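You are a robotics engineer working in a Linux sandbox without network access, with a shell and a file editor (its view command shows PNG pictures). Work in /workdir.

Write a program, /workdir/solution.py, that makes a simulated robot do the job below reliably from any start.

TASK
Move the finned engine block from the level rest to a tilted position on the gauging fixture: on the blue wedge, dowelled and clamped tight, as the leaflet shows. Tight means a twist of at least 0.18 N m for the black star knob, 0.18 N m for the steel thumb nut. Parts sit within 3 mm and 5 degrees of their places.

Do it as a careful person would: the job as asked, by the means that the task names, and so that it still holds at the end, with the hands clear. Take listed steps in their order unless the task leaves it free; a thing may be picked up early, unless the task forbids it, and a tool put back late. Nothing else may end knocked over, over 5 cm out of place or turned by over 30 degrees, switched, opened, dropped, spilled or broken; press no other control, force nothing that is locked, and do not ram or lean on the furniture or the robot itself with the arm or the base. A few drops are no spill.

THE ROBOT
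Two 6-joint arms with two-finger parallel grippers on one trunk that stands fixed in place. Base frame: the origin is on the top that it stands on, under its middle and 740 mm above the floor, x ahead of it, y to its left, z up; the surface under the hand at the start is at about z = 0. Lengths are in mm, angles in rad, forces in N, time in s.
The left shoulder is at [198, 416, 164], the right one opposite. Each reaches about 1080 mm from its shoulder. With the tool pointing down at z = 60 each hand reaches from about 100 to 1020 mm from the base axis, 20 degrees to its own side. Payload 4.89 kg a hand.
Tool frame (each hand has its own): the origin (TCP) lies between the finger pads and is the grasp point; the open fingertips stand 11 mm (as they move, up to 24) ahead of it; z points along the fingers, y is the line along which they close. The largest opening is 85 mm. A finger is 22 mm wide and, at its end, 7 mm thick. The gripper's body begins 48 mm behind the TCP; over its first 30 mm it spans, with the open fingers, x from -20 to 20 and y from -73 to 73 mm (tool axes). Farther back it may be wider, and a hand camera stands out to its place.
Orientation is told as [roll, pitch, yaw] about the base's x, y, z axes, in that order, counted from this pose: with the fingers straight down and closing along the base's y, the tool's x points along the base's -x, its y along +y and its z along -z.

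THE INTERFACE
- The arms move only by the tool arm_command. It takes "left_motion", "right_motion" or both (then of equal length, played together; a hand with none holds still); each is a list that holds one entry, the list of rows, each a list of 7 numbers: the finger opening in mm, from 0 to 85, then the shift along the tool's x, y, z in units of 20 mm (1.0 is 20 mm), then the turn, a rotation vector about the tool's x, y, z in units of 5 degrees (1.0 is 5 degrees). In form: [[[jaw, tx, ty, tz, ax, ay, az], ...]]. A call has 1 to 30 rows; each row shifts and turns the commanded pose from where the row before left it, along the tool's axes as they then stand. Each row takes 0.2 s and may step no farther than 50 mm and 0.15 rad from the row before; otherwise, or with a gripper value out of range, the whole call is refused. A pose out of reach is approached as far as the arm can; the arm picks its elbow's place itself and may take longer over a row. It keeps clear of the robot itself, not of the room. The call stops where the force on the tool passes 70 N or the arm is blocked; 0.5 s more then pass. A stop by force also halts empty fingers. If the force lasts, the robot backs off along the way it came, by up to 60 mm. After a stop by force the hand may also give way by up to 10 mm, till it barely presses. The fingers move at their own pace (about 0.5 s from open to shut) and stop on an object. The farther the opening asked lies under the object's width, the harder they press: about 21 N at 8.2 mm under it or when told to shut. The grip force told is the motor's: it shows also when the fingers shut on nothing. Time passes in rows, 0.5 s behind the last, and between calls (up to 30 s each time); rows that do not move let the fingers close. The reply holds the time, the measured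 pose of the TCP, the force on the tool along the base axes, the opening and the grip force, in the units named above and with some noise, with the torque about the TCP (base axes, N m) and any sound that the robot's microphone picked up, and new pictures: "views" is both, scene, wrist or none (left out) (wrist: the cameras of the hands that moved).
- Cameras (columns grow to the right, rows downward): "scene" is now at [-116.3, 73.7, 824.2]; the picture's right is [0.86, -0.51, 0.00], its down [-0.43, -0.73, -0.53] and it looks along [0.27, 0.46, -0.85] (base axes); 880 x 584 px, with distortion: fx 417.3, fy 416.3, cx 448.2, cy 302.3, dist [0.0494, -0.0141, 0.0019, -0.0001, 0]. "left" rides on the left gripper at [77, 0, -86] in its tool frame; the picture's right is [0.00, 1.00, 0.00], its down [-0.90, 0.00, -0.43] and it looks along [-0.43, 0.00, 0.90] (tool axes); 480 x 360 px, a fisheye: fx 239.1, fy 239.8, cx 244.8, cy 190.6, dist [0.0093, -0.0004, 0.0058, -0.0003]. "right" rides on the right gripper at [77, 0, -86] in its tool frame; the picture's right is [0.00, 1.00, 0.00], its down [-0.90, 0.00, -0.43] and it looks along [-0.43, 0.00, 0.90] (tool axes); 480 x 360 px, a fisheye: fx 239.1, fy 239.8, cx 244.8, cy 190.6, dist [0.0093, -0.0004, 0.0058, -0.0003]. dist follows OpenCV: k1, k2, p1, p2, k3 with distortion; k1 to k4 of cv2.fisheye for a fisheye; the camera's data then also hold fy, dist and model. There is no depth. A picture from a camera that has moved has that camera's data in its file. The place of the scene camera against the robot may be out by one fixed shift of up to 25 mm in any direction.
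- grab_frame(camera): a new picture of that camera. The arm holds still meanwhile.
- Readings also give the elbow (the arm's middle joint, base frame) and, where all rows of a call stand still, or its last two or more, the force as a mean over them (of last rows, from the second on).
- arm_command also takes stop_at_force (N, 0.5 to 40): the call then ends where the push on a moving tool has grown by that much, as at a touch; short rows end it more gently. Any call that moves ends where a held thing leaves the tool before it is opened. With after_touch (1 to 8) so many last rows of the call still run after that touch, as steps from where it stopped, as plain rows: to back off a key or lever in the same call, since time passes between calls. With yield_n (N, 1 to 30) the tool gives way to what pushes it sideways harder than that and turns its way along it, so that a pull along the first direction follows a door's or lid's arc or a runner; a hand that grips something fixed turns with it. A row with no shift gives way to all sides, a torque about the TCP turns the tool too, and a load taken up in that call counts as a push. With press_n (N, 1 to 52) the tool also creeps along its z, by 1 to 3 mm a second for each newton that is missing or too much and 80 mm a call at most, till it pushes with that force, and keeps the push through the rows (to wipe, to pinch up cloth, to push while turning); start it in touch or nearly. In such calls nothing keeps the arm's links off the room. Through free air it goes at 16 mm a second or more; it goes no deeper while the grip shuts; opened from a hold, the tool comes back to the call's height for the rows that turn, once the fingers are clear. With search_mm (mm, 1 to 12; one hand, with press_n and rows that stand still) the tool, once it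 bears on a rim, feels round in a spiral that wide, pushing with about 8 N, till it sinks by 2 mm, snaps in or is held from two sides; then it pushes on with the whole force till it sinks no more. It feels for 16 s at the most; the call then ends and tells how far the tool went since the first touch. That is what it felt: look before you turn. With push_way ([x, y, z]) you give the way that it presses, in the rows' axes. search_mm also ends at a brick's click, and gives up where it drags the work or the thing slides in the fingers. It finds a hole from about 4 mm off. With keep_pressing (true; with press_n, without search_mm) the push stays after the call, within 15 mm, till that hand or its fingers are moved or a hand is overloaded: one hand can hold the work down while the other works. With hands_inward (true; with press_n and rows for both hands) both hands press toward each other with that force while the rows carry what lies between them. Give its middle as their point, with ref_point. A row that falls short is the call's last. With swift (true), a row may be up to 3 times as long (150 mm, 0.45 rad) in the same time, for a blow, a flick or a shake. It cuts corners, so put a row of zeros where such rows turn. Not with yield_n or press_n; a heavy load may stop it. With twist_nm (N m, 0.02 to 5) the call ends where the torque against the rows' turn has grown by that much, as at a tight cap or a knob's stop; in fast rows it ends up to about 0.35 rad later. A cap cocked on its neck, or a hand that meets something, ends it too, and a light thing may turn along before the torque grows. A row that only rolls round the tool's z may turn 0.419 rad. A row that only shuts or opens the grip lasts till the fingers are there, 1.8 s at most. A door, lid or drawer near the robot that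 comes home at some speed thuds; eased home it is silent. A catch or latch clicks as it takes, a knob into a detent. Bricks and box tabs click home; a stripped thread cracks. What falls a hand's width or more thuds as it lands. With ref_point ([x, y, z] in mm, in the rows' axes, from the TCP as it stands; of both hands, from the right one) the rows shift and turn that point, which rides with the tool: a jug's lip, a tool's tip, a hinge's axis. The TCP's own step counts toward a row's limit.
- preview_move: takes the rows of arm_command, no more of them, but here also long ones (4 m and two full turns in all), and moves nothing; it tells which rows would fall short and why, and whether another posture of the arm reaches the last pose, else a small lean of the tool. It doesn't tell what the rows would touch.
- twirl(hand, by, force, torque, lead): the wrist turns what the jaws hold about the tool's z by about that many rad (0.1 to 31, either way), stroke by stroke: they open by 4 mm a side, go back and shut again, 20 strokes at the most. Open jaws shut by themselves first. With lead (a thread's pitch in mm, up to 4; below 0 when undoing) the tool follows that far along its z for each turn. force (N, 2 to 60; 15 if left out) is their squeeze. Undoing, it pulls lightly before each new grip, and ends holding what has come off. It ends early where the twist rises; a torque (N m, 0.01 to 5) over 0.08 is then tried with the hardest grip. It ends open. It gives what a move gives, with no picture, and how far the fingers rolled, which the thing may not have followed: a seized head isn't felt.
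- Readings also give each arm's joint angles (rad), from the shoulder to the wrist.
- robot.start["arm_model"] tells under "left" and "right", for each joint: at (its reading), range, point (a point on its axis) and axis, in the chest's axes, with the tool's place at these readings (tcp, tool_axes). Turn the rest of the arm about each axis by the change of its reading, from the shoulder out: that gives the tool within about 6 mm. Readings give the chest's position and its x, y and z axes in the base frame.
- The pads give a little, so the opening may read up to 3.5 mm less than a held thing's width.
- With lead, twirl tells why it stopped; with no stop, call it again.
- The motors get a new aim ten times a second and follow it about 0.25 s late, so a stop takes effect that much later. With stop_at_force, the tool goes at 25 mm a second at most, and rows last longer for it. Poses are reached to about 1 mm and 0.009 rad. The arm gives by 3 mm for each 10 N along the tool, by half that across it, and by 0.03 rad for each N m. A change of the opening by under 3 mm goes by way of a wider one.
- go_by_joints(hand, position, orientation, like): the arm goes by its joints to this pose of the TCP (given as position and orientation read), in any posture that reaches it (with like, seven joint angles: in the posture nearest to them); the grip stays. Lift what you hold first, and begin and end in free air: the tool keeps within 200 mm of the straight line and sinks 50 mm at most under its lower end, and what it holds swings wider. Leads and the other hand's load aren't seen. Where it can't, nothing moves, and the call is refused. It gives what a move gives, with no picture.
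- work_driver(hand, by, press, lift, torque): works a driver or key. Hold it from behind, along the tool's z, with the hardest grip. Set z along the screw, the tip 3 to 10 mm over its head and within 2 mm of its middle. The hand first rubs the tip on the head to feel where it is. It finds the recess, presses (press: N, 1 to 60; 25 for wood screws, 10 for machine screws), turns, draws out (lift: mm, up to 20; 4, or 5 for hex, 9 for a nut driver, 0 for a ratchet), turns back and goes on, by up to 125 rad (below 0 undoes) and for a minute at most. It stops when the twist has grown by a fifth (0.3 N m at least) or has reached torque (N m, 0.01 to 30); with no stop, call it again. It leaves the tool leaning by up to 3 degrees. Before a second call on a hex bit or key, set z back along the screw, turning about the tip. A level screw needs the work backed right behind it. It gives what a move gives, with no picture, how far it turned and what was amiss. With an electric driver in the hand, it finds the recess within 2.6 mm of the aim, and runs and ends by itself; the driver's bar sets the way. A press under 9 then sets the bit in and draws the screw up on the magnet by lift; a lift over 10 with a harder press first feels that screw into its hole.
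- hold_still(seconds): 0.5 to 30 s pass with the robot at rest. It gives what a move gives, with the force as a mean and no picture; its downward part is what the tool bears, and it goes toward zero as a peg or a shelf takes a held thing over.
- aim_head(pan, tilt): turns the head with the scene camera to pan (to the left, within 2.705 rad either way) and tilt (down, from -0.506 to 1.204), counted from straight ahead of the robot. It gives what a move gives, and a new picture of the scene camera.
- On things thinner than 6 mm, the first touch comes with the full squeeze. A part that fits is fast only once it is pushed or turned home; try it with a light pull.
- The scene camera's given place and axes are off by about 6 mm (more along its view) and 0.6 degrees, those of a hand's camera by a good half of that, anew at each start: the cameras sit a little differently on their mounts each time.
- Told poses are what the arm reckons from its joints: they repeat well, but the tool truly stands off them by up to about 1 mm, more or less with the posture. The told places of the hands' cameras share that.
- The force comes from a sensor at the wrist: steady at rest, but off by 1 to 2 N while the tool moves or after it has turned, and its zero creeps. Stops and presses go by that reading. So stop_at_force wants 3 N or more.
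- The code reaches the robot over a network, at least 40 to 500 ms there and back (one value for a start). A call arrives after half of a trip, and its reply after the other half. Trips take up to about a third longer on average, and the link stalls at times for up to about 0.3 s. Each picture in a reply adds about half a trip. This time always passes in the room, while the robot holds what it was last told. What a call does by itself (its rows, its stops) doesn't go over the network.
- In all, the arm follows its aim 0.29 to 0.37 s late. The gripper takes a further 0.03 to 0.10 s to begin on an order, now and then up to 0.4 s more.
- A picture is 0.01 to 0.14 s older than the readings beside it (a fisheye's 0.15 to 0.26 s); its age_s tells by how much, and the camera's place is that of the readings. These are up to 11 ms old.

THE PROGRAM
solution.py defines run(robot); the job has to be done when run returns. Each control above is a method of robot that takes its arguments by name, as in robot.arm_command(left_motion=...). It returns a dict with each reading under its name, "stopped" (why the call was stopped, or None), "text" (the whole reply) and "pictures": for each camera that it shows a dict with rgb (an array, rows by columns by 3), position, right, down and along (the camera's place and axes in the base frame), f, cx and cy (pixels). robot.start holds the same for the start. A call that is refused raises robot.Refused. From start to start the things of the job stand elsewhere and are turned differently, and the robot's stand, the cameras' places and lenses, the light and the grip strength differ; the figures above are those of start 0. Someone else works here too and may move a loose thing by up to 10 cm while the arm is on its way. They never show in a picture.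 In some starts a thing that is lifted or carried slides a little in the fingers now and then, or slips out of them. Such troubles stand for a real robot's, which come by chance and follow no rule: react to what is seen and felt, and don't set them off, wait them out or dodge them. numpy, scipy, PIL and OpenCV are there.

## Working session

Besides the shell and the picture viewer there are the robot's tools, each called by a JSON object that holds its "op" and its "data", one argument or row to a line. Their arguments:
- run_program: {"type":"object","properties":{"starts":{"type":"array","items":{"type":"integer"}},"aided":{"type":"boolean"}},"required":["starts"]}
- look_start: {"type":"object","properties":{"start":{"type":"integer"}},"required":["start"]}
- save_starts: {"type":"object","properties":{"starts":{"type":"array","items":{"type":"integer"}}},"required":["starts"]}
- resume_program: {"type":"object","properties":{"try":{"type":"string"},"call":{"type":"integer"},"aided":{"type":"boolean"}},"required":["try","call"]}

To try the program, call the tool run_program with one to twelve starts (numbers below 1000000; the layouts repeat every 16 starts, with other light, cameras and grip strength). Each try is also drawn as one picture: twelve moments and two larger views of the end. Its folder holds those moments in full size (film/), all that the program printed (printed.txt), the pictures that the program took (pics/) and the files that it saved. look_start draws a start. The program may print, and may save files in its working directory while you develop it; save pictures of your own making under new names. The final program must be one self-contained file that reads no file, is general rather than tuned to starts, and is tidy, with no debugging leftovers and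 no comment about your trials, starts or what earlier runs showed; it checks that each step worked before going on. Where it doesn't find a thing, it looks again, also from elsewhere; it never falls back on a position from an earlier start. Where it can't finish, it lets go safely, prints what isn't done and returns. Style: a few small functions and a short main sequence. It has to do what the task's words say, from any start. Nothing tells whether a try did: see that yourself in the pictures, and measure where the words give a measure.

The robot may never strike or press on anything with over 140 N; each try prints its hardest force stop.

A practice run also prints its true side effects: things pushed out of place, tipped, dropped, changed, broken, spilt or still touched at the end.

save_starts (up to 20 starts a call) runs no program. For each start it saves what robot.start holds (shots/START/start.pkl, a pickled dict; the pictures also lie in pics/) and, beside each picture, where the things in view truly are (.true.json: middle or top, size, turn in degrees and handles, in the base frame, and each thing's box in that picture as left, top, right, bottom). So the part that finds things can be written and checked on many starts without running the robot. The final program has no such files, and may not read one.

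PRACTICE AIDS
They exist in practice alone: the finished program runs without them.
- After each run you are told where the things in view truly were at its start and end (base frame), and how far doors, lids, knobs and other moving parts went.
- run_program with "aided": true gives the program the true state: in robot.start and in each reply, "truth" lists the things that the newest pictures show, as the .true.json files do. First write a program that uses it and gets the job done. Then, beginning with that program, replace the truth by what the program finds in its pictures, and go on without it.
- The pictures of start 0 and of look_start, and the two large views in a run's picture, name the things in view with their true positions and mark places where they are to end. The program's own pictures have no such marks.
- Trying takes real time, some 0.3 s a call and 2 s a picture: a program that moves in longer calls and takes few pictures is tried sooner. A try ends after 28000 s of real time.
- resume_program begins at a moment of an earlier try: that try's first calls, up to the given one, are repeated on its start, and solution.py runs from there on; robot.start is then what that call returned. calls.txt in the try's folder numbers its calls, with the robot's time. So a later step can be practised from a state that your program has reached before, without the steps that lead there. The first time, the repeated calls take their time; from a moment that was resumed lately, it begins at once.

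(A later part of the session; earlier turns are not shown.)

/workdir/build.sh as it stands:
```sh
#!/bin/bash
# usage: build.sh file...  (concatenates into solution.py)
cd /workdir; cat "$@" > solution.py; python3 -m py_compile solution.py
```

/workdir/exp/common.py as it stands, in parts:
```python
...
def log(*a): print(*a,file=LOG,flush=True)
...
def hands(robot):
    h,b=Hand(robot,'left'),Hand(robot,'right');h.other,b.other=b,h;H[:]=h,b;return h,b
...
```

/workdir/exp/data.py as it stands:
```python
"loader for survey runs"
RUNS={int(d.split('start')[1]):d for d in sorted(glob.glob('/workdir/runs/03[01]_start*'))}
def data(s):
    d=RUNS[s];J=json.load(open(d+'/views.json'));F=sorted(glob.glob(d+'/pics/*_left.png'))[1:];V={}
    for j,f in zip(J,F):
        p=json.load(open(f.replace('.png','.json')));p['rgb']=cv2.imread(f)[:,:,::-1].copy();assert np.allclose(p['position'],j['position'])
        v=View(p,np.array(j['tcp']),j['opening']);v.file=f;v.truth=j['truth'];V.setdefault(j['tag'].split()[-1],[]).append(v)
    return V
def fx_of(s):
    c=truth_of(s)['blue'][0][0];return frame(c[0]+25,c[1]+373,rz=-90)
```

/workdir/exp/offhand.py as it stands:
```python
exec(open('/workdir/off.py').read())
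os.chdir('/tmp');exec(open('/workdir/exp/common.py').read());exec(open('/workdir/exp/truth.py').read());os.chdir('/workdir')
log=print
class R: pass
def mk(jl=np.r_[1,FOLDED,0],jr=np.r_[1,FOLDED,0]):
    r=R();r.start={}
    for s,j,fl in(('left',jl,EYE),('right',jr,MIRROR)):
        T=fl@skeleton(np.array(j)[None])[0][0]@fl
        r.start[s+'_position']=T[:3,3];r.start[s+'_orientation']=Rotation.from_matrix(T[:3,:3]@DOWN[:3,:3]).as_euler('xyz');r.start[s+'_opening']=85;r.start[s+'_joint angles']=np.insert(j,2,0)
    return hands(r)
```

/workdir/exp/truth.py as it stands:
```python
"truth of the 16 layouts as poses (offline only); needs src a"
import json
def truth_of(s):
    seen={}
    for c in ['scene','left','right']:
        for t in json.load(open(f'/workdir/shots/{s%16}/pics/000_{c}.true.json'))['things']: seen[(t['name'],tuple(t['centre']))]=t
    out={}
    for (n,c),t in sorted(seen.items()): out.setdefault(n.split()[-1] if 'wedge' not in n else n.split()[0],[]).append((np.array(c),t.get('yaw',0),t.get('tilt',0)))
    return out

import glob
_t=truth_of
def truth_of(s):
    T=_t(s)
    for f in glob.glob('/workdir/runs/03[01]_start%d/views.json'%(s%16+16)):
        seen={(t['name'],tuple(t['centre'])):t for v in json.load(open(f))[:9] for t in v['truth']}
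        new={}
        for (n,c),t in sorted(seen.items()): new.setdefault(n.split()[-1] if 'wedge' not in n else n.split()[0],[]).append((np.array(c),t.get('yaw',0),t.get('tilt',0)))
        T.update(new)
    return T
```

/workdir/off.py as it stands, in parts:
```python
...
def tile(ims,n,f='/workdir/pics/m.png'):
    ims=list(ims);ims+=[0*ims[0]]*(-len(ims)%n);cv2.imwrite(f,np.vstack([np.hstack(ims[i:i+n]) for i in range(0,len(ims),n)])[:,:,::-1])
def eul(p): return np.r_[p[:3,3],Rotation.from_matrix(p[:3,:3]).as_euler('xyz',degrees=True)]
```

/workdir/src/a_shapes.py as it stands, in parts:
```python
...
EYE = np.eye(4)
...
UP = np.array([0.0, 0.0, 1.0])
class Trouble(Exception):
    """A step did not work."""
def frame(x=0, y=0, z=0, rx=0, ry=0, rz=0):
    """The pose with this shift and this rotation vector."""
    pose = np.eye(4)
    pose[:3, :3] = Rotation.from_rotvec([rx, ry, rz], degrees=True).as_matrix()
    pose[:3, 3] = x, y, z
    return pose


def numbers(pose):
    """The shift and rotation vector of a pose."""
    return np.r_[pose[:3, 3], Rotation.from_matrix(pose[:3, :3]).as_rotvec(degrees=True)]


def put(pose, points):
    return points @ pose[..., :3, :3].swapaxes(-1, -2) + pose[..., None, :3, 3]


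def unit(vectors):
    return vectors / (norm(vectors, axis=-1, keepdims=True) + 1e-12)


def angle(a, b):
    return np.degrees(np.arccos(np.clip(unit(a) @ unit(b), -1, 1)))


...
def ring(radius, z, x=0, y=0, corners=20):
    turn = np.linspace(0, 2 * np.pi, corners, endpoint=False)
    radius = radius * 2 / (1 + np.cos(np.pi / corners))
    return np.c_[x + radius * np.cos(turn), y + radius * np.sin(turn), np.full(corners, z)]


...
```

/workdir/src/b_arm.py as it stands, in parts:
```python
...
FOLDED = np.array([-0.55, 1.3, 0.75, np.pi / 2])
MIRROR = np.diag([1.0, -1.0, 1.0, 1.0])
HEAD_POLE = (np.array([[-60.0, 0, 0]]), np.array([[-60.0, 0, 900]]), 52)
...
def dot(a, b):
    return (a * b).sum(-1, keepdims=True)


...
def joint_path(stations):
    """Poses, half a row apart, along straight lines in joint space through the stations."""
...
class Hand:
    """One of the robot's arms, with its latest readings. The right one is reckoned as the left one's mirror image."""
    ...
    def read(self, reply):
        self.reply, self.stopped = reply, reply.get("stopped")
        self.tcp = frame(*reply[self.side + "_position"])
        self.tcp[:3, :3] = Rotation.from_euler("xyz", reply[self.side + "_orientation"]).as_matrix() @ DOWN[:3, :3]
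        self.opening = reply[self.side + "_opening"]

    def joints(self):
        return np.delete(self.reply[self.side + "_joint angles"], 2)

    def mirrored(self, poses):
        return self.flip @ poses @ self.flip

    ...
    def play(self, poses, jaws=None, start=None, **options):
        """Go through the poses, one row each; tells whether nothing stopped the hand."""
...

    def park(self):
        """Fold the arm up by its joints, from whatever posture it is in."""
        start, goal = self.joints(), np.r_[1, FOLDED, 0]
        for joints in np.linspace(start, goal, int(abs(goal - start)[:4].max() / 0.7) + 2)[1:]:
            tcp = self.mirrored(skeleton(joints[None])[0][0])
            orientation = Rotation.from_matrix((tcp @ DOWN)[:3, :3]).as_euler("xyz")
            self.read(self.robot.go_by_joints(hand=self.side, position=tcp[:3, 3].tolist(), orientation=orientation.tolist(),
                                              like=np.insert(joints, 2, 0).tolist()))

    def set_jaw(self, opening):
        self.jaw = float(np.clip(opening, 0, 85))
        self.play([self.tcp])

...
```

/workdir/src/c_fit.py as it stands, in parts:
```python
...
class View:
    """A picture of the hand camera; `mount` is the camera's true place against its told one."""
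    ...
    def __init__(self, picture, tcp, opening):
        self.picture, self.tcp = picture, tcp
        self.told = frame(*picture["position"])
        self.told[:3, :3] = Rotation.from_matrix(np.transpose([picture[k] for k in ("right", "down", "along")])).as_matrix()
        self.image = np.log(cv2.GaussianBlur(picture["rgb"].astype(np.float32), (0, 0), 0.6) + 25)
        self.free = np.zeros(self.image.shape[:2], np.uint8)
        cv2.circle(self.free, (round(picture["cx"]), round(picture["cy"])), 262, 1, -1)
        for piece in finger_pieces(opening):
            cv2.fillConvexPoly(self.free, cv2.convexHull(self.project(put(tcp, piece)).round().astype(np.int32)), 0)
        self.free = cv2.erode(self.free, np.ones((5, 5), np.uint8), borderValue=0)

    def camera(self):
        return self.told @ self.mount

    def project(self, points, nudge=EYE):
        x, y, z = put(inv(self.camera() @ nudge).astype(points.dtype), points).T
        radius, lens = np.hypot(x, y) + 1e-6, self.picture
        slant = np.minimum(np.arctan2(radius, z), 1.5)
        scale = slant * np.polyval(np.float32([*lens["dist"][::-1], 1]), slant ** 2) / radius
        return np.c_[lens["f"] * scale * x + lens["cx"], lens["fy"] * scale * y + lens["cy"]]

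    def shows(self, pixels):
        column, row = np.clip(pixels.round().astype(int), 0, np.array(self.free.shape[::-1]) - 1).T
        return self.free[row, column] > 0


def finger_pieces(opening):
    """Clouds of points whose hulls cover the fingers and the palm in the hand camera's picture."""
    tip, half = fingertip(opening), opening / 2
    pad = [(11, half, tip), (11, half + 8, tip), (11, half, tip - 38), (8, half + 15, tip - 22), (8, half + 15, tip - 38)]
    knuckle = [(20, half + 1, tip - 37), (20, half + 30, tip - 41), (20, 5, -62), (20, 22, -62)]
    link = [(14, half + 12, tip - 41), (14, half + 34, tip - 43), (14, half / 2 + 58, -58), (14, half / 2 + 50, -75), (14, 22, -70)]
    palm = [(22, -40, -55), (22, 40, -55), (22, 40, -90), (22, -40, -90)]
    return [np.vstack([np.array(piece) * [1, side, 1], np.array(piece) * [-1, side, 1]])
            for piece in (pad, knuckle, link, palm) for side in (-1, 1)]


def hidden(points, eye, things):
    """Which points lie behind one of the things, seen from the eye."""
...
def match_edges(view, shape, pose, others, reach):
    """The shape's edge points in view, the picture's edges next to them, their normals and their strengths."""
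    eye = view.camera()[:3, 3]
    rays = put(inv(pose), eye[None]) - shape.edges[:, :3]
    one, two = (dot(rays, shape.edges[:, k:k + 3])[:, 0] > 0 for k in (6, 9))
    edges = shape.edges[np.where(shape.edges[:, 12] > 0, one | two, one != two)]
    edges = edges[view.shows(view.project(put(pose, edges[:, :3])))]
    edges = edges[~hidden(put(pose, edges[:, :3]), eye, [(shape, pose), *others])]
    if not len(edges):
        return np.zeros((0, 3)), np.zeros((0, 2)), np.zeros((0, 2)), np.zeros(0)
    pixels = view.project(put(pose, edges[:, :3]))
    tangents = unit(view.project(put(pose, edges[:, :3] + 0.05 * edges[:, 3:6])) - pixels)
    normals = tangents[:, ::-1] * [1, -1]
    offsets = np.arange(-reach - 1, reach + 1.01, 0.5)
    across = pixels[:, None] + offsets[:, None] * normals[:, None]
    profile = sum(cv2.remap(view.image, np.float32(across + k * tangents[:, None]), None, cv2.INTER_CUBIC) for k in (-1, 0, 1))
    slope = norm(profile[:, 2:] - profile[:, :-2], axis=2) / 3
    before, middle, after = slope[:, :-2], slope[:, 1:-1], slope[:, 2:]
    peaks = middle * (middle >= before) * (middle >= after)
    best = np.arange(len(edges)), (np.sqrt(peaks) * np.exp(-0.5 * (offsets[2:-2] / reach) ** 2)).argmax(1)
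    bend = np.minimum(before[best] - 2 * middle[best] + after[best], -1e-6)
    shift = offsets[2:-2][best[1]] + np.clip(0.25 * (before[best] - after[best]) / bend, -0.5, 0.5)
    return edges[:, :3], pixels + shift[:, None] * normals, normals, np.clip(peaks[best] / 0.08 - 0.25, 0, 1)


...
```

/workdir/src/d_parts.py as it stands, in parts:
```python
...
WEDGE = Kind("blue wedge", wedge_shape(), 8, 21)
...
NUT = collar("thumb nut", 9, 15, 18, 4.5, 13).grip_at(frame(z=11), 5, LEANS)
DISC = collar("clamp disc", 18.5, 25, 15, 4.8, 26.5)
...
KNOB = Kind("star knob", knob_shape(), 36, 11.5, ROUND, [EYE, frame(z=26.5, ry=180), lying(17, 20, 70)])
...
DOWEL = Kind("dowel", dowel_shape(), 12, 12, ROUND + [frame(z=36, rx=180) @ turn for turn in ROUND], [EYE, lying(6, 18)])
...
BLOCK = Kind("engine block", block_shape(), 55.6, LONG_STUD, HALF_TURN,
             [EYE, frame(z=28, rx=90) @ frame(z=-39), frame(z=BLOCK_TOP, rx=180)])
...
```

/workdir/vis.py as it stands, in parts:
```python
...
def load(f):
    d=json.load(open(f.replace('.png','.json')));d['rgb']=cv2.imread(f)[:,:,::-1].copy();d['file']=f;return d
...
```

{"op": "run_program", "data": {
  "starts": [88,21],
  "aided": true
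}}

```text
start 88: the program crashed; ended at 2 s after 2 calls; force stops 0; side effects: none; picture: runs/033_start88/film.png
truly, at the start (base frame, mm): blue tilt wedge middle [260.0, 187.0, 50.0], turned -90.0 degrees; steel dowel middle [73.0, 735.0, 18.0], turned -146.0 degrees; steel dowel middle [356.0, 622.0, 18.0], turned -174.0 degrees; finned engine block middle [260.0, 488.0, 55.0], turned 0.0 degrees; brass clamp disc middle [403.0, 910.0, 8.0], turned 147.0 degrees; steel thumb nut middle [374.0, 982.0, 9.0], turned 61.0 degrees; black star knob middle [137.0, 773.0, 13.0], turned 111.0 degrees; hinge pin middle [385.0, -63.0, 47.0], turned -90.0 degrees; red tilt wedge middle [365.0, 194.0, 58.0], turned -90.0 degrees; nylon washer middle [320.0, -37.0, 21.0], turned -90.0 degrees; dowel holder middle [330.0, 840.0, 8.0], turned -90.0 degrees; nylon washer middle [320.0, -89.0, 21.0], turned -90.0 degrees; hinge pin middle [385.0, -167.0, 47.0], turned -90.0 degrees; flanged bush middle [255.0, -37.0, 18.0], turned -90.0 degrees; peg board middle [320.0, -115.0, 13.0], turned -90.0 degrees; red locking cap middle [320.0, -141.0, 18.0], turned 0.0 degrees
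truly, at the end (base frame, mm): blue tilt wedge middle [260.0, 187.0, 50.0], turned -90.0 degrees; steel dowel middle [73.0, 735.0, 18.0], turned -146.0 degrees; steel dowel middle [356.0, 622.0, 18.0], turned -174.0 degrees; finned engine block middle [260.0, 488.0, 55.0], turned 0.0 degrees; brass clamp disc middle [403.0, 910.0, 8.0], turned 147.0 degrees; steel thumb nut middle [374.0, 982.0, 9.0], turned 61.0 degrees; black star knob middle [137.0, 773.0, 13.0], turned 111.0 degrees; dowel holder middle [330.0, 840.0, 8.0], turned -90.0 degrees
Traceback (most recent call last):
  File "solution.py", line 590, in run
    b.park();st(b);log(b.joints());h.park();st(h);log(h.joints())
    ~~~~~~^^
  File "solution.py", line 416, in park
    self.read(self.robot.go_by_joints(hand=self.side, position=tcp[:3, 3].tolist(), orientation=orientation.tolist(),
              ~~~~~~~~~~~~~~~~~~~~~~~^^^^^^^^^^^^^^^^^^^^^^^^^^^^^^^^^^^^^^^^^^^^^^^^^^^^^^^^^^^^^^^^^^^^^^^^^^^^^^^^
Refused: it found no way there; nothing moved

start 21: the program ran to its end; ended at 98 s after 52 calls; force stops 0; side effects: none; picture: runs/033_start21/film.png
truly, at the start (base frame, mm): blue tilt wedge middle [260.0, 187.0, 50.0], turned -90.0 degrees; steel dowel middle [399.0, 1041.0, 18.0], turned 149.0 degrees; steel dowel middle [445.0, 631.0, 18.0], turned -90.0 degrees; finned engine block middle [243.0, 480.0, 55.0], turned 60.0 degrees; brass clamp disc middle [99.0, 656.0, 8.0], turned -73.0 degrees; steel thumb nut middle [242.0, 867.0, 9.0], turned -52.0 degrees; black star knob middle [519.0, 921.0, 13.0], turned -7.0 degrees; hinge pin middle [385.0, -63.0, 47.0], turned -90.0 degrees; nylon washer middle [320.0, -37.0, 21.0], turned -90.0 degrees; red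 tilt wedge middle [365.0, 194.0, 58.0], turned -90.0 degrees; nylon washer middle [320.0, -89.0, 21.0], turned -90.0 degrees; flanged bush middle [255.0, -37.0, 18.0], turned -90.0 degrees; dowel holder middle [330.0, 840.0, 8.0], turned -90.0 degrees; flanged bush middle [255.0, -89.0, 18.0], turned -90.0 degrees; hinge pin middle [385.0, -167.0, 47.0], turned -90.0 degrees; peg board middle [320.0, -115.0, 13.0], turned -90.0 degrees
truly, at the end (base frame, mm): blue tilt wedge middle [260.0, 187.0, 50.0], turned -90.0 degrees; steel dowel middle [399.0, 1041.0, 18.0], turned 149.0 degrees; steel dowel middle [445.0, 631.0, 18.0], turned -90.0 degrees; finned engine block middle [243.0, 480.0, 55.0], turned 60.0 degrees; brass clamp disc middle [99.0, 656.0, 8.0], turned -73.0 degrees; steel thumb nut middle [242.0, 867.0, 9.0], turned -52.0 degrees; black star knob middle [519.0, 921.0, 13.0], turned -7.0 degrees; leaflet middle [581.0, 514.0, 133.0], turned -91.0 degrees; red tilt wedge middle [365.0, 194.0, 58.0], turned -90.0 degrees
```

```bash
cd /workdir; cat runs/032*/log.txt; for d in runs/032*; do head -12 $d/calls.txt | tr '\n' ';'; echo; done
```

```text
cat: 'runs/032*/log.txt': No such file or directory
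head: cannot open 'runs/032*/calls.txt' for reading: No such file or directory
```

```bash
cd /workdir; cat runs/033_start21/log.txt | cut -c1-150; head -12 runs/033_start21/calls.txt | tr '\n' ';'; cat runs/033_start88/calls.txt
cat > exp/p1.py <<'E'
def run(robot):
    h,b=hands(robot)
    for a in (b,h):
        P=a.mirrored(joint_path([a.joints(),np.r_[1,FOLDED,0]]))[1::2];log(len(P))
        for i in range(0,len(P),4):
            a.play(P[i:i+4]);log(a.joints(),numbers(inv(P[i:i+4][-1])@a.tcp),a.stopped,a.reply['t'])
E
./build.sh src/a_shapes.py src/b_arm.py src/d_parts.py exp/common.py exp/p1.py
```

```text
 t4 r3 [  26.1 -225.7  571.6] F [ 0.9 -0.7 -2.3] M [0.15, 0.1, -0.05] jaw 85.2 0.1  
[ 1.   -0.55  1.3   0.75  1.57  0.  ]
 t12 r11 [ 26.2 226.  571.1] F [ 2.4 -0.2  1.1] M [0.03, 0.29, -0.01] jaw 85.2 0.0  
[ 1.   -0.55  1.3   0.75  1.58  0.  ]
['stopped', 'text', 'taken', 'truth', 'pictures']
1 2.4 s go_by_joints;2 3.9 s go_by_joints;3 6.4 s go_by_joints;4 9.0 s go_by_joints;5 10.6 s go_by_joints;6 12.3 s go_by_joints;7 17.0 s arm_command;8 17.2 s grab_frame;9 20.0 s arm_command;10 20.2 s grab_frame;11 22.6 s arm_command;12 22.8 s grab_frame;1 2.3 s go_by_joints
```

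{"op": "run_program", "data": {
  "starts": [88]
}}

```text
start 88: the program ran to its end; ended at 17 s after 11 calls; force stops 0; side effects: none; picture: runs/034_start88/film.png
truly, at the start (base frame, mm): blue tilt wedge middle [260.0, 187.0, 50.0], turned -90.0 degrees; steel dowel middle [73.0, 735.0, 18.0], turned -146.0 degrees; steel dowel middle [356.0, 622.0, 18.0], turned -174.0 degrees; finned engine block middle [260.0, 488.0, 55.0], turned 0.0 degrees; brass clamp disc middle [403.0, 910.0, 8.0], turned 147.0 degrees; steel thumb nut middle [374.0, 982.0, 9.0], turned 61.0 degrees; black star knob middle [137.0, 773.0, 13.0], turned 111.0 degrees; hinge pin middle [385.0, -63.0, 47.0], turned -90.0 degrees; red tilt wedge middle [365.0, 194.0, 58.0], turned -90.0 degrees; nylon washer middle [320.0, -37.0, 21.0], turned -90.0 degrees; dowel holder middle [330.0, 840.0, 8.0], turned -90.0 degrees; nylon washer middle [320.0, -89.0, 21.0], turned -90.0 degrees; hinge pin middle [385.0, -167.0, 47.0], turned -90.0 degrees; flanged bush middle [255.0, -37.0, 18.0], turned -90.0 degrees; peg board middle [320.0, -115.0, 13.0], turned -90.0 degrees; red locking cap middle [320.0, -141.0, 18.0], turned 0.0 degrees
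truly, at the end (base frame, mm): blue tilt wedge middle [260.0, 187.0, 50.0], turned -90.0 degrees; steel dowel middle [73.0, 735.0, 18.0], turned -146.0 degrees; steel dowel middle [356.0, 622.0, 18.0], turned -174.0 degrees; finned engine block middle [260.0, 488.0, 55.0], turned 0.0 degrees; brass clamp disc middle [403.0, 910.0, 8.0], turned 147.0 degrees; steel thumb nut middle [374.0, 982.0, 9.0], turned 61.0 degrees; black star knob middle [137.0, 773.0, 13.0], turned 111.0 degrees
```

```bash
cd /workdir; cat $(ls -d runs/*_start88 | tail -1)/log.txt | cut -c1-260
```

```text
19
[0.75 0.15 1.26 1.41 1.57 0.53] [-0.    0.22 -0.09  0.11  0.   -0.17] None 1.5
[ 0.81 -0.04  1.27  1.24  1.57  0.4 ] [ 0.33 -0.22  0.44 -0.01 -0.23  0.36] None 3.1
[ 0.88 -0.22  1.27  1.05  1.57  0.25] [-0.75 -0.35 -0.7   0.05  0.23 -0.15] None 4.6
[ 0.94 -0.41  1.29  0.88  1.57  0.1 ] [ 0.59  0.02  0.32 -0.23 -0.06 -0.15] None 6.2
[ 1.   -0.55  1.3   0.75  1.57  0.01] [-0.02  0.21 -0.41  0.12 -0.17  0.29] None 7.5
24
[ 1.78 -1.46  1.37 -0.09  1.57  1.61] [-0.09  0.04  0.25 -0.29 -0.11  0.13] None 9.1
[ 1.62 -1.28  1.35  0.08  1.57  1.29] [-0.19  0.41 -0.68  0.23  0.01 -0.08] None 10.6
[ 1.46 -1.09  1.34  0.24  1.57  0.97] [ 0.21 -0.3  -0.62 -0.11 -0.05 -0.17] None 12.2
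[ 1.31 -0.91  1.33  0.41  1.57  0.64] [ 0.22 -0.02 -0.13 -0.11  0.12  0.13] None 13.7
[ 1.11 -0.74  1.31  0.57  1.57  0.28] [-0.1   0.35 -0.07  0.12  0.    0.04] None 15.4
[ 0.99 -0.55  1.3   0.75  1.57 -0.01] [-0.06  0.6  -1.11  0.11 -0.23  0.  ] None 16.9
```

```bash
cd /workdir
python3 - <<'E'
s=open('/workdir/src/b_arm.py').read()
a=s.index('    def park(self):');b=s.index('    def set_jaw(self')
s=s[:a]+'''    def park(self):
        """Fold the arm up from a free place; this also brings an elbow that hangs down to the top."""
        for _ in range(4):
            if abs(self.joints() - PARKED).max() < 0.1:
                return
            self.play(self.mirrored(joint_path([self.joints(), PARKED]))[1::2])
        raise Trouble(f"the {self.side} arm does not fold up")

'''+s[b:]
s=s.replace("MIRROR = np","PARKED = np.r_[1, FOLDED, 0]\nMIRROR = np")
open('/workdir/src/b_arm.py','w').write(s)

s=open('/workdir/src/c_fit.py').read()
s=s.replace('''        self.free = np.zeros(self.image''','''        slope = (cv2.Sobel(self.image, -1, 1, 0) + 1j * cv2.Sobel(self.image, -1, 0, 1)) / 8
        grain = (slope ** 2).sum(2) / ((abs(slope) ** 2).sum(2) + 0.05 ** 2)
        self.grain = cv2.GaussianBlur(grain.real, (0, 0), 1) + 1j * cv2.GaussianBlur(grain.imag, (0, 0), 1)
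        self.tint = cv2.blur(self.image[..., ::2] - self.image[..., 1:2], (3, 3))
        self.free = np.zeros(self.image''')
a=s.index('    def shows(');b=s.index('def finger_pieces')
s=s[:a]+'''    def outline(self, shape, pose, others=()):
        """The shape's edge points that are in view, their pixels and the edges' normals there."""
        eye = self.camera()[:3, 3]
        rays = put(inv(pose), eye[None]) - shape.edges[:, :3]
        one, two = (dot(rays, shape.edges[:, k:k + 3])[:, 0] > 0 for k in (6, 9))
        edges = shape.edges[np.where(shape.edges[:, 12] > 0, one | two, one != two)]
        points = put(pose, edges[:, :3])
        pixels, onward = np.split(self.project(np.vstack([points, put(pose, edges[:, :3] + 0.05 * edges[:, 3:6])])), 2)
        seen = (sample(self.free, pixels) > 0) & ~hidden(points, eye, [(shape, pose), *others])
        return edges[seen, :3], pixels[seen], unit(onward - pixels)[seen, ::-1] * [1, -1]


def sample(image, pixels):
    """The picture's values at an array of (column, row)."""
    column, row = (np.clip(pixels[..., k] + 0.5, 0, image.shape[1 - k] - 1).astype(int) for k in (0, 1))
    return image[row, column]


'''+s[b:]
a=s.index('    eye = view.camera()[:3, 3]\n    rays');b=s.index('    offsets = np.arange')
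s=s[:a]+'''    points, pixels, normals = view.outline(shape, pose, others)
    if not len(points):
        return points, pixels, normals, np.zeros(0)
    tangents = normals[:, ::-1] * [-1, 1]
'''+s[b:]
s=s.replace("np.arange(len(edges)), (np.sqrt","np.arange(len(points)), (np.sqrt").replace("return edges[:, :3], pixels + shift","return points, pixels + shift")
open('/workdir/src/c_fit.py','w').write(s)
E
cat > src/e_find.py <<'E'
# ---------------------------------------------------------------- finding things

CELL = 4
CELLS = np.stack(np.meshgrid(np.arange(0.0, 800, CELL), np.arange(-480.0, 1240, CELL), 0, indexing="ij"), -1)[:, :, 0]
CEILING = np.clip(90 + 1.4 * (CELLS[..., 0] - 260), 90, 280)


def bench_tint(views):
    """The commonest tint in the pictures."""
    tints = np.vstack([view.tint[view.free > 0][::20] for view in views])
    middle = np.median(tints, 0)
    for _ in range(10):
        middle = tints[norm(tints - middle, axis=1) < 0.07].mean(0)
    return middle


def carve(views):
    """How high things may stand over each cell: up to where some picture shows bare bench behind."""
    tint = bench_tint(views)
    bare = [(view.free > 0) & (norm(view.tint - tint, axis=2) < 0.06) & (abs(view.grain) < 0.25) for view in views]
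    heights, taken = 0 * CEILING, CEILING > 0
    for z in range(4, 280, 8):
        for view, mask in zip(views, bare):
            taken[taken] = ~sample(mask, view.project(np.float32(CELLS[taken] + z * UP)))
        taken &= z < CEILING
        heights[taken] = z + 4
    return heights


def find_oblong(inside, outside, length, width):
    """The pose, up to a half turn, of the oblong that best covers `inside` and has `outside` round it."""
    size, best = int(norm(inside.shape)), (-np.inf, None)
    box = np.array([length, width]) // CELL // 2 * 2 + 1
    for yaw in np.arange(0, 180, 1.5):
        place = frame(*np.array(inside.shape) / 2, rz=yaw) @ frame(-size / 2, -size / 2)
        within, without = (cv2.warpAffine(np.float32(mask.T), place[:2, [0, 1, 3]], (size, size), flags=cv2.WARP_INVERSE_MAP)
                           for mask in (inside, outside))
        rim = cv2.boxFilter(without, -1, box + 8, normalize=False) - cv2.boxFilter(without, -1, box, normalize=False)
        _, score, _, at = cv2.minMaxLoc(2 * cv2.blur(within, box) + rim / np.float32(np.prod(box + 8) - np.prod(box)))
        if score > best[0]:
            best = score, frame(*CELLS[0, 0] + CELL * (place @ frame(*at))[:3, 3], rz=yaw)
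    return best[1]


def agreement(view, shape, pose, shifts):
    """How well the picture's edges run along the shape's, for each small shift of it."""
    points, pixels, normals = view.outline(shape, pose)
    step = len(points) // 60 + 1
    points, pixels, normals = put(pose, points[::step]), pixels[::step], normals[::step] @ [1, 1j]
    slopes = view.project((points + np.eye(3)[:, None]).reshape(-1, 3)).reshape(3, -1) - pixels.ravel()
    moved = pixels + (shifts @ slopes).reshape(len(shifts), -1, 2)
    return (sample(view.grain, moved) @ normals.conj() ** 2).real / max(len(points), 8)


def best_views(views, point, count=4):
    """The pictures that show a point from the steepest."""
    around = point + ring(25, 0, corners=4)
    views = [view for view in views if sample(view.free, view.project(around)).all()]
    return sorted(views, key=lambda view: angle(view.camera()[:3, 3] - point, UP))[:count]


def search(shape, attitudes, spots, views):
    """For each patch of the spots and each attitude, the best score and pose; the best of all first."""
    found = []
    patches = np.unique(spots[:, :2] // 48, axis=0, return_inverse=True)[1]
    for patch in (spots[patches == k] for k in np.unique(patches)):
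        middle = patch.mean(0)
        near = best_views(views, middle)
        for attitude in attitudes if near else ():
            scores = sum(agreement(view, shape, frame(*middle) @ attitude, patch - middle) for view in near) / max(len(near), 2)
            found.append((scores.max(), frame(*patch[scores.argmax()]) @ attitude))
    return sorted(found, key=lambda one: -one[0])
E
cat > /tmp/t.py <<'E'
import os;os.environ['SRC']='abcde'
exec(open('/workdir/exp/offhand.py').read());exec(open('/workdir/exp/data.py').read())
import pickle;M=pickle.load(open('/workdir/exp/mounts.pkl','rb'));ims=[]
for s in RUNS:
    if s==24: continue
    V=data(s);View.mount=EYE;t0=time.time();Hh=carve(V['survey']);t1=time.time()
    f=find_oblong(Hh>0,Hh==0,406,126);t2=time.time()
    near=norm(CELLS-f[:3,3],axis=2)<600
    l=find_oblong((Hh>60)&near,Hh==0,426,200)
    print(s,'%.1f %.1f'%(t1-t0,t2-t1),eul(inv(fx_of(s))@f)[[0,1,5]],eul(l)[[0,1,5]],truth_of(s)['leaflet'][0][:2])
    if s in(16,20,22,31):
        View.mount=M[s][0];Hh=carve(V['survey']);im=cv2.applyColorMap(np.uint8(np.clip(Hh*1.5,0,255)),cv2.COLORMAP_JET)[:,:,::-1].copy();im[Hh==0]=0;ims.append(cv2.resize(im,None,fx=1.6,fy=1.6,interpolation=cv2.INTER_NEAREST))
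tile(ims,2)
E
python3 /tmp/t.py
```

```text
16 0.4 0.2 [ 32.  -1. 180.] [587.19 435.87  96.  ] (array([588., 437., 133.]), -84.0)
17 0.4 0.2 [ 20.  -1. 180.] [593.28 579.01  88.5 ] (array([597., 573., 133.]), -91.0)
18 0.4 0.2 [ 24.  -1. 180.] [543.4  481.57  84.  ] (array([546., 481., 133.]), -96.0)
19 0.4 0.2 [ 20.  -1. 180.] [549.1  420.11  88.5 ] (array([550., 426., 133.]), -90.0)
20 0.4 0.2 [ 20.  -5. 180.] [525.5  405.47  87.  ] (array([530., 404., 133.]), -93.0)
22 0.4 0.2 [ 24.   1. 180.] [561.49 508.63  93.  ] (array([565., 513., 133.]), -87.0)
26 0.4 0.2 [ 20.   3. 180.] [581.62 482.64  87.  ] (array([583., 485., 133.]), -92.0)
27 0.4 0.2 [ 24.  -9. 180.] [532. 496.  90.] (array([540., 503., 133.]), -90.0)
28 0.4 0.2 [ 20.  -1. 180.] [600.68 532.21  94.5 ] (array([606., 529., 133.]), -86.0)
31 0.4 0.2 [ 28.   3. 180.] [608. 136.  90.] (array([614., 139., 133.]), -90.0)
```

View /workdir/pics/m.png

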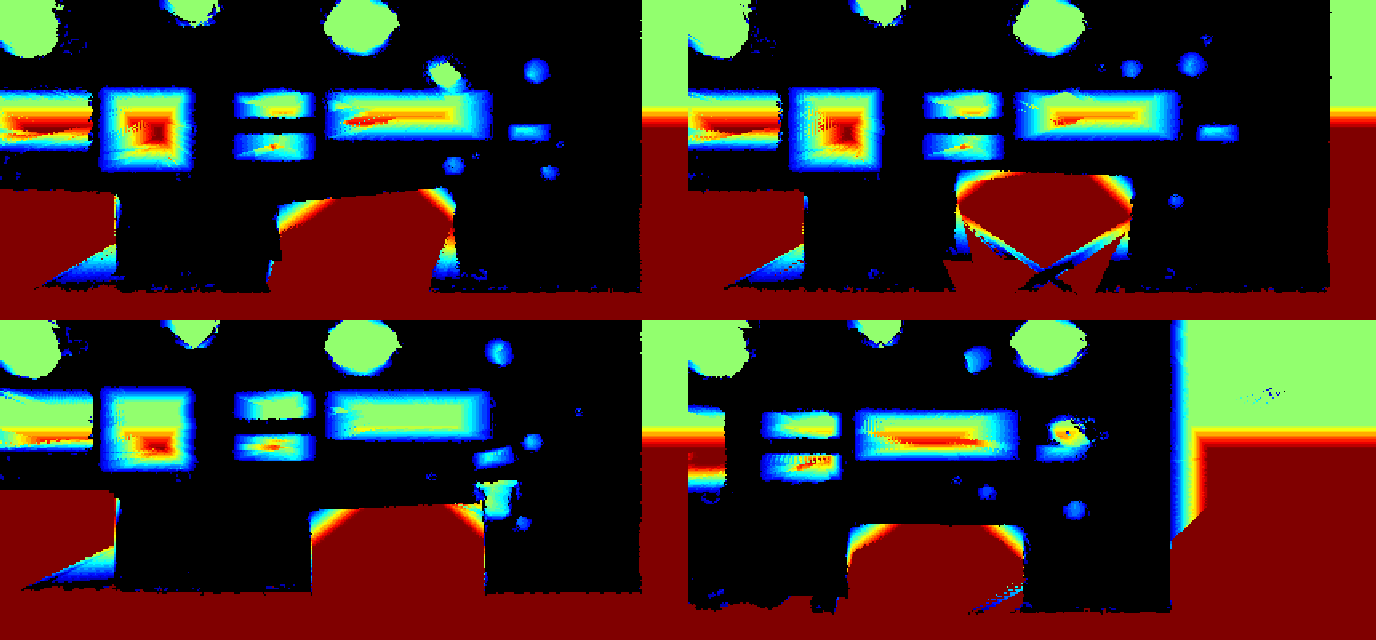

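```bash
cd /workdir; python3 - <<'E'
s=open('/workdir/exp/data.py').read()
s=s.replace("glob.glob('/workdir/runs/03[01]_start*'))}","glob.glob('/workdir/runs/03[013]_start*')) if d[-2:] not in('24','88')}")
open('/workdir/exp/data.py','w').write(s)
s=open('/workdir/exp/truth.py').read().replace("03[01]_start%d","03[013]_start%d").replace("%(s%16+16)):","%(s%16+16))*(s%16!=8):")
open('/workdir/exp/truth.py','w').write(s)
E
cat > /tmp/t2.py <<'E'
import os;os.environ['SRC']='abcde'
exec(open('/workdir/exp/offhand.py').read());exec(open('/workdir/exp/data.py').read())
import pickle;M=pickle.load(open('/workdir/exp/mounts.pkl','rb'))
WEDGE.rests=[frame(-82)]
def attitudes(kind,step):
    out=[]
    for rest in kind.rests:
        for yaw in np.arange(0,360,step):
            p=frame(rz=yaw)@rest
            if not any(np.allclose(p@np.array(kind.turns),o,atol=.1,rtol=0) for o in []) and not (out and (abs((p@np.array(kind.turns))[:,None]-np.array(out)).max((2,3))<.01).any()): out.append(p)
    return out
for s in list(RUNS)[int(sys.argv[1])::2]:
    if s not in M: continue
    V=data(s)['survey'];View.mount,f=M[s];T=truth_of(s);tint=bench_tint(V)
    bare=[(v.free>0)&(norm(v.tint-tint,axis=2)<.06)&(abs(v.grain)<.15) for v in V]
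    loc=put(inv(f),CELLS.reshape(-1,3));C=CELLS.reshape(-1,3).copy();C[(abs(loc[:,0]-20)<200)&(abs(loc[:,1])<60),2]=16
    lf=frame(*T['leaflet'][0][0][:2],rz=T['leaflet'][0][1]);ll=put(inv(lf),C)
    C=C[(loc[:,0]<500)&(loc[:,0]>-570)&(loc[:,1]<350)&~((abs(ll[:,0])<215)&(ll[:,1]>-100))&(norm(C[:,:2]-[60,420],axis=1)>85)]
    for kind,key,warm,step,zs in((DOWEL,'dowel',0,15,(6,32)),(NUT,'nut',0,30,(12,)),(DISC,'disc',.7,30,(10,)),(KNOB,'knob',0,30,(20,)),(BLOCK,'block',0,7.5,(30,)),(WEDGE,'blue',-.6,4,(20,))):
        t0=time.time();ok=np.zeros(len(C),bool)
        for z in zs:
            n=k=0
            for v,b in zip(V,bare):
                px=v.project(C+z*UP);fr=sample(v.free,px);t=sample(v.tint,px);n=n+fr;k=k+(fr>0)*~sample(b,px)*(abs(t[:,0]-t[:,1]-warm)<.4)
            ok|=k>.6*n
        S=C[ok]
        if kind.width<40 and kind is not WEDGE: S=(S[:,None]+np.array([[-1,-1,0],[1,-1,0],[-1,1,0],[1,1,0]])).reshape(-1,3)
        if kind is BLOCK: S=np.vstack([S,S+8*UP])
        A=attitudes(kind,step);R=search(kind.shape,A,S,V);D=[]
        mid=np.vstack(kind.shape.corners);mid=(mid.min(0)+mid.max(0))[None]/2
        for sc,p in R:
            c=put(p,mid)[0]
            if all(norm(c[:2]-d[1][:2])>20 for d in D): D.append((sc,c,min(norm(c[:2]-t[0][:2]) for t in T[key]),p[2,2]))
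            if len(D)==2+len(T[key]): break
        print(s,key,len(S),len(A),'%.0fs'%(time.time()-t0),' '.join('%.2f%s'%(sc,'(OK %.0f u%.0f)'%(e,u) if e<22 else '(%d,%d)'%tuple(c[:2])) for sc,c,e,u in D),flush=True)
E
(OMP_NUM_THREADS=1 python3 /tmp/t2.py 0 > /tmp/o0 & OMP_NUM_THREADS=1 python3 /tmp/t2.py 1 > /tmp/o1; wait); sort -k2,2 -k1,1 /tmp/o0 /tmp/o1
```

```text
16 block 14514 96 32s 0.28(OK 8 u1) 0.27(284,664) 0.25(312,656)
17 block 16002 96 35s 0.46(OK 1 u0) 0.28(384,636) 0.26(288,664)
18 block 15658 96 34s 0.51(OK 2 u1) 0.31(384,612) 0.29(384,680)
19 block 15388 96 37s 0.46(OK 0 u1) 0.26(312,508) 0.24(312,468)
20 block 13742 96 36s 0.43(OK 2 u1) 0.26(312,524) 0.25(288,668)
22 block 14630 96 34s 0.38(OK 1 u0) 0.27(248,200) 0.26(236,664)
26 block 14734 96 38s 0.42(OK 2 u1) 0.31(564,732) 0.30(384,568)
27 block 16776 96 41s 0.31(384,620) 0.26(384,644) 0.26(312,608)
28 block 16936 96 39s 0.40(OK 1 u0) 0.33(384,620) 0.28(384,652)
31 block 16532 96 34s 0.30(284,264) 0.26(OK 3 u1) 0.23(260,-220)
16 blue 658 90 4s 0.54(OK 17 u1) 0.27(259,239) 0.26(OK 3 u1)
17 blue 749 90 5s 0.55(OK 17 u1) 0.27(OK 3 u1) 0.26(263,239)
18 blue 745 90 5s 0.57(OK 17 u1) 0.27(259,239) 0.24(OK 3 u1)
19 blue 712 90 5s 0.51(OK 17 u1) 0.24(260,239) 0.23(OK 3 u1)
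20 blue 667 90 5s 0.57(OK 17 u1) 0.33(OK 3 u1) 0.28(259,243)
22 blue 698 90 5s 0.51(OK 17 u1) 0.23(212,244) 0.19(OK 9 u1)
26 blue 652 90 6s 0.54(OK 17 u1) 0.27(260,239) 0.27(OK 3 u1)
27 blue 728 90 6s 0.52(OK 17 u1) 0.30(OK 3 u1) 0.26(259,239)
28 blue 776 90 5s 0.55(OK 17 u1) 0.26(263,239) 0.25(OK 3 u1)
31 blue 666 90 4s 0.55(OK 13 u1) 0.32(260,-176) 0.26(260,-244)
16 disc 1175 14 1s 0.74(OK 2 u1) 0.30(364,124) 0.30(344,208)
17 disc 1040 14 1s 0.77(OK 3 u1) 0.32(344,200) 0.31(364,128)
18 disc 1105 14 1s 0.78(OK 1 u1) 0.30(344,212) 0.30(364,128)
19 disc 1132 14 1s 0.77(OK 1 u1) 0.30(344,200) 0.29(364,128)
20 disc 1159 14 1s 0.73(OK 2 u1) 0.33(344,204) 0.31(344,240)
22 disc 1129 14 1s 0.83(OK 1 u1) 0.27(316,124) 0.24(348,236)
26 disc 1301 14 1s 0.77(OK 2 u1) 0.34(404,240) 0.31(344,196)
27 disc 1089 14 1s 0.71(OK 2 u1) 0.32(344,200) 0.30(360,128)
28 disc 938 14 1s 0.76(OK 2 u1) 0.31(344,204) 0.31(360,132)
31 disc 849 14 0s 0.29(360,-108) 0.28(344,-192) 0.25(240,88)
16 dowel 37956 13 4s 0.46(OK 1 u1) 0.43(OK 2 u1) 0.39(329,799) 0.30(409,661)
17 dowel 41572 13 4s 0.43(OK 2 u1) 0.39(OK 1 u1) 0.38(331,801) 0.34(241,497)
18 dowel 40524 13 3s 0.43(OK 2 u1) 0.43(OK 1 u1) 0.38(241,499) 0.37(331,799)
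19 dowel 41088 13 4s 0.51(OK 1 u1) 0.41(OK 1 u1) 0.40(331,799) 0.37(241,499)
20 dowel 36800 13 4s 0.43(OK 1 u1) 0.43(OK 0 u1) 0.36(331,801) 0.32(273,709)
22 dowel 38096 13 4s 0.46(OK 1 u1) 0.46(OK 1 u1) 0.35(333,791) 0.32(191,479)
26 dowel 39452 13 4s 0.42(OK 2 u1) 0.40(331,799) 0.37(241,499) 0.32(285,893)
27 dowel 43172 13 4s 0.44(OK 1 u1) 0.41(OK 1 u1) 0.38(329,799) 0.35(239,499)
28 dowel 42180 13 4s 0.49(OK 1 u1) 0.43(OK 2 u1) 0.41(331,801) 0.33(241,499)
31 dowel 41744 13 4s 0.45(OK 2 u1) 0.42(OK 3 u1) 0.39(355,-279) 0.36(331,405)
16 knob 29952 14 4s 0.37(OK 4 u1) 0.32(427,889) 0.32(617,667)
17 knob 33840 14 4s 0.37(257,889) 0.37(OK 3 u1) 0.24(249,675)
18 knob 33028 14 4s 0.47(OK 2 u1) 0.40(195,893) 0.30(442,583)
19 knob 32676 14 4s 0.42(OK 4 u1) 0.37(191,869) 0.32(438,585)
20 knob 28880 14 4s 0.34(OK 7 u1) 0.33(497,737) 0.27(426,583)
22 knob 30960 14 4s 0.31(OK 2 u1) 0.31(446,621) 0.29(448,569)
26 knob 30944 14 4s 0.51(OK 2 u1) 0.31(105,659) 0.30(331,809)
27 knob 34992 14 4s 0.39(OK 3 u1) 0.33(395,611) 0.30(426,611)
28 knob 34484 14 5s 0.36(OK 8 u0) 0.31(123,599) 0.30(331,811)
31 knob 33848 14 4s 0.36(OK 2 u1) 0.32(425,265) 0.26(247,273)
16 nut 31668 14 4s 0.61(OK 1 u1) 0.36(409,649) 0.36(329,813)
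17 nut 35012 14 4s 0.69(OK 1 u1) 0.37(331,195) 0.37(407,241)
18 nut 33824 14 3s 0.69(OK 1 u1) 0.38(507,749) 0.38(353,649)
19 nut 33992 14 4s 0.68(OK 2 u1) 0.37(353,417) 0.37(351,561)
20 nut 30460 14 4s 0.58(OK 0 u1) 0.36(353,415) 0.35(327,247)
22 nut 32300 14 4s 0.56(OK 1 u1) 0.36(301,849) 0.34(355,191)
26 nut 32820 14 4s 0.59(OK 1 u1) 0.39(331,193) 0.37(531,703)
27 nut 36368 14 4s 0.65(OK 0 u1) 0.41(353,575) 0.38(351,371)
28 nut 34748 14 4s 0.57(OK 1 u1) 0.38(437,813) 0.36(331,185)
31 nut 34180 14 4s 0.60(OK 1 u1) 0.37(471,483) 0.34(269,729)
```

```bash
cd /workdir; cat > /tmp/t.py <<'E'
import os;os.environ['SRC']='abcde'
exec(open('/workdir/exp/offhand.py').read());exec(open('/workdir/exp/data.py').read())
import pickle;M=pickle.load(open('/workdir/exp/mounts.pkl','rb'));ims=[]
for s in (20,26,27,31):
    V=data(s)['survey'];View.mount=M[s][0];tint=bench_tint(V);C=CELLS.reshape(-1,3)
    bare=[(v.free>0)&(norm(v.tint-tint,axis=2)<.06)&(abs(v.grain)<.15) for v in V];ch=[]
    for z in (4,16,32):
        n=k=0
        for v,b in zip(V,bare):
            px=v.project(C+z*UP);fr=sample(v.free,px);n=n+fr;k=k+(fr>0)*~sample(b,px)
        ch.append((k/np.maximum(n,1)).reshape(CEILING.shape))
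    im=np.uint8((np.dstack(ch)>.7)*155+np.dstack(ch)*100)[:160];im=im[:,60:290] if s==31 else im[:,160:390]
    ims.append(cv2.resize(im,None,fx=3,fy=3,interpolation=cv2.INTER_NEAREST))
tile(ims,2)
V=data(31)['survey'];View.mount=M[31][0]
for v in V:
    px=v.project(np.array([[97,244,10.]]));print(px,sample(v.free,px),sample(v.tint,px))
E
python3 /tmp/t.py
```

```text
[[-13.46 139.17]] [0] [[ 0.01 -0.11]]
[[-18.41  66.54]] [0] [[-0.06 -0.13]]
[[33.84 20.09]] [0] [[ 0.21 -0.54]]
[[22.79 99.74]] [1] [[ 0.08 -0.1 ]]
[[109.2   23.59]] [1] [[ 0.01 -0.13]]
[[209.82   3.78]] [1] [[ 0.23 -0.66]]
[[315.85  59.61]] [1] [[ 0.24 -0.68]]
[[370.17  -1.74]] [0] [[ 0.23 -0.63]]
[[448.35  68.64]] [1] [[ 0.25 -0.58]]
```

View /workdir/pics/m.png

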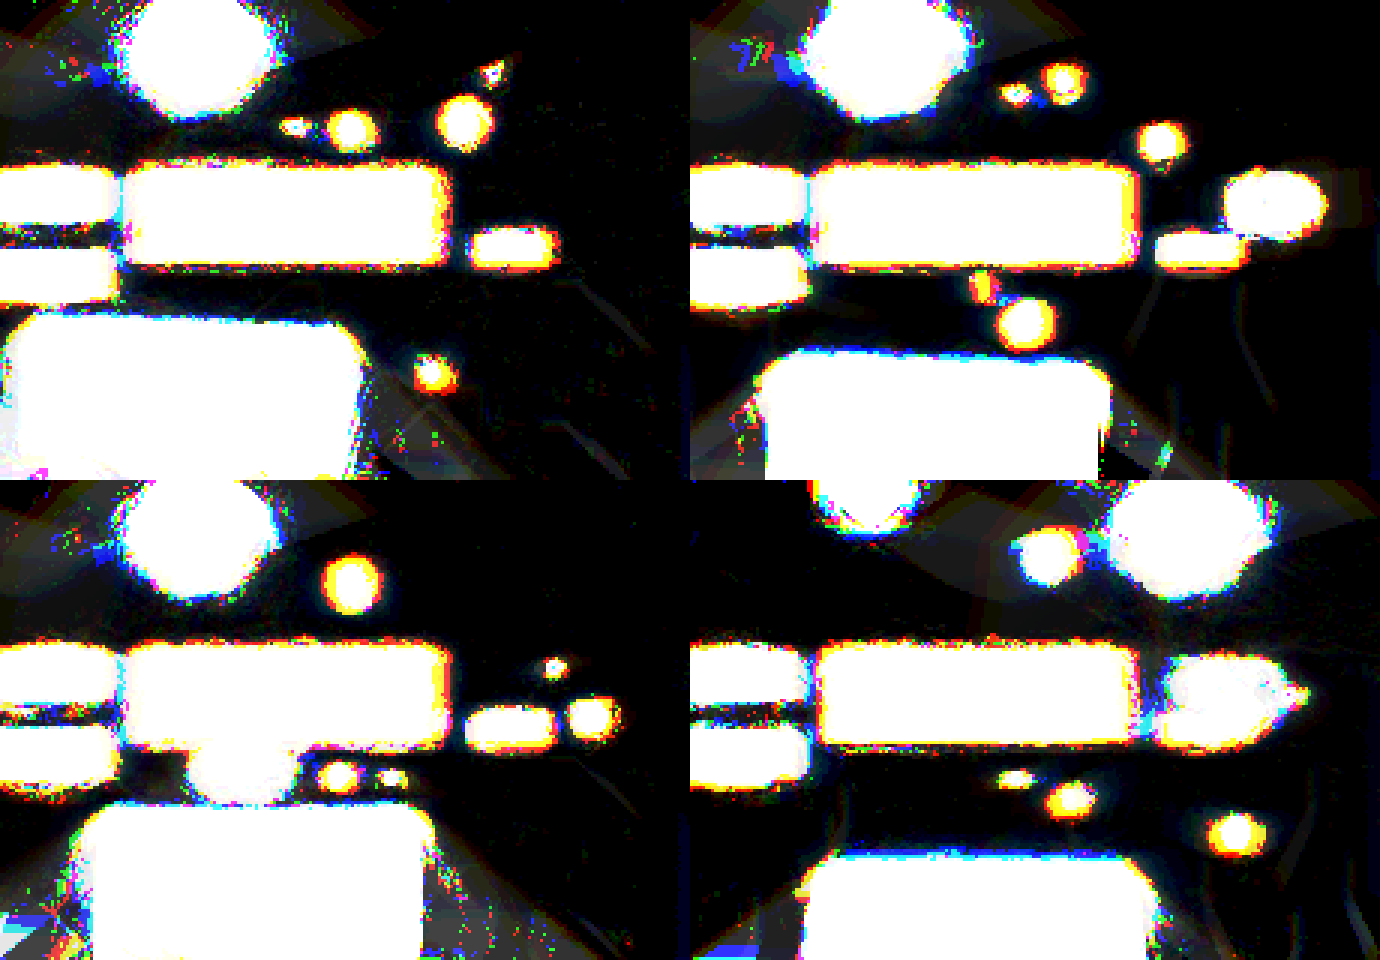

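```bash
cd /workdir; cat > /tmp/t.py <<'E'
import os;os.environ['SRC']='abcde'
exec(open('/workdir/exp/offhand.py').read());exec(open('/workdir/exp/data.py').read())
import pickle;M=pickle.load(open('/workdir/exp/mounts.pkl','rb'));ims=[]
def crop(v,c,r):
    p=v.project(np.array([c],float))[0];return cv2.resize(cv2.getRectSubPix(v.picture['rgb'],(2*r,2*r),tuple(p)),(200,200),interpolation=cv2.INTER_CUBIC)
for s,key,i,r,tag in ((26,'dowel',1,28,'dowel'),(20,'dowel',1,28,'dowel'),(22,'knob',0,28,'knob'),(27,'block',0,60,'block'),(22,'block',0,60,'block')):
    V=data(s);View.mount=M[s][0];c=truth_of(s)[key][i][0]
    ims+=[crop(v,c,r) for v in best_views(V['survey'],c,4)];cl=sorted(V[tag],key=lambda v:norm(v.tcp[:3,3]-c));ims+=[crop(cl[0],c,int(r*1.8)),crop(cl[-1],c,int(r*1.8))]
tile(ims,6)
E
python3 /tmp/t.py
```

```text
(no output)
```

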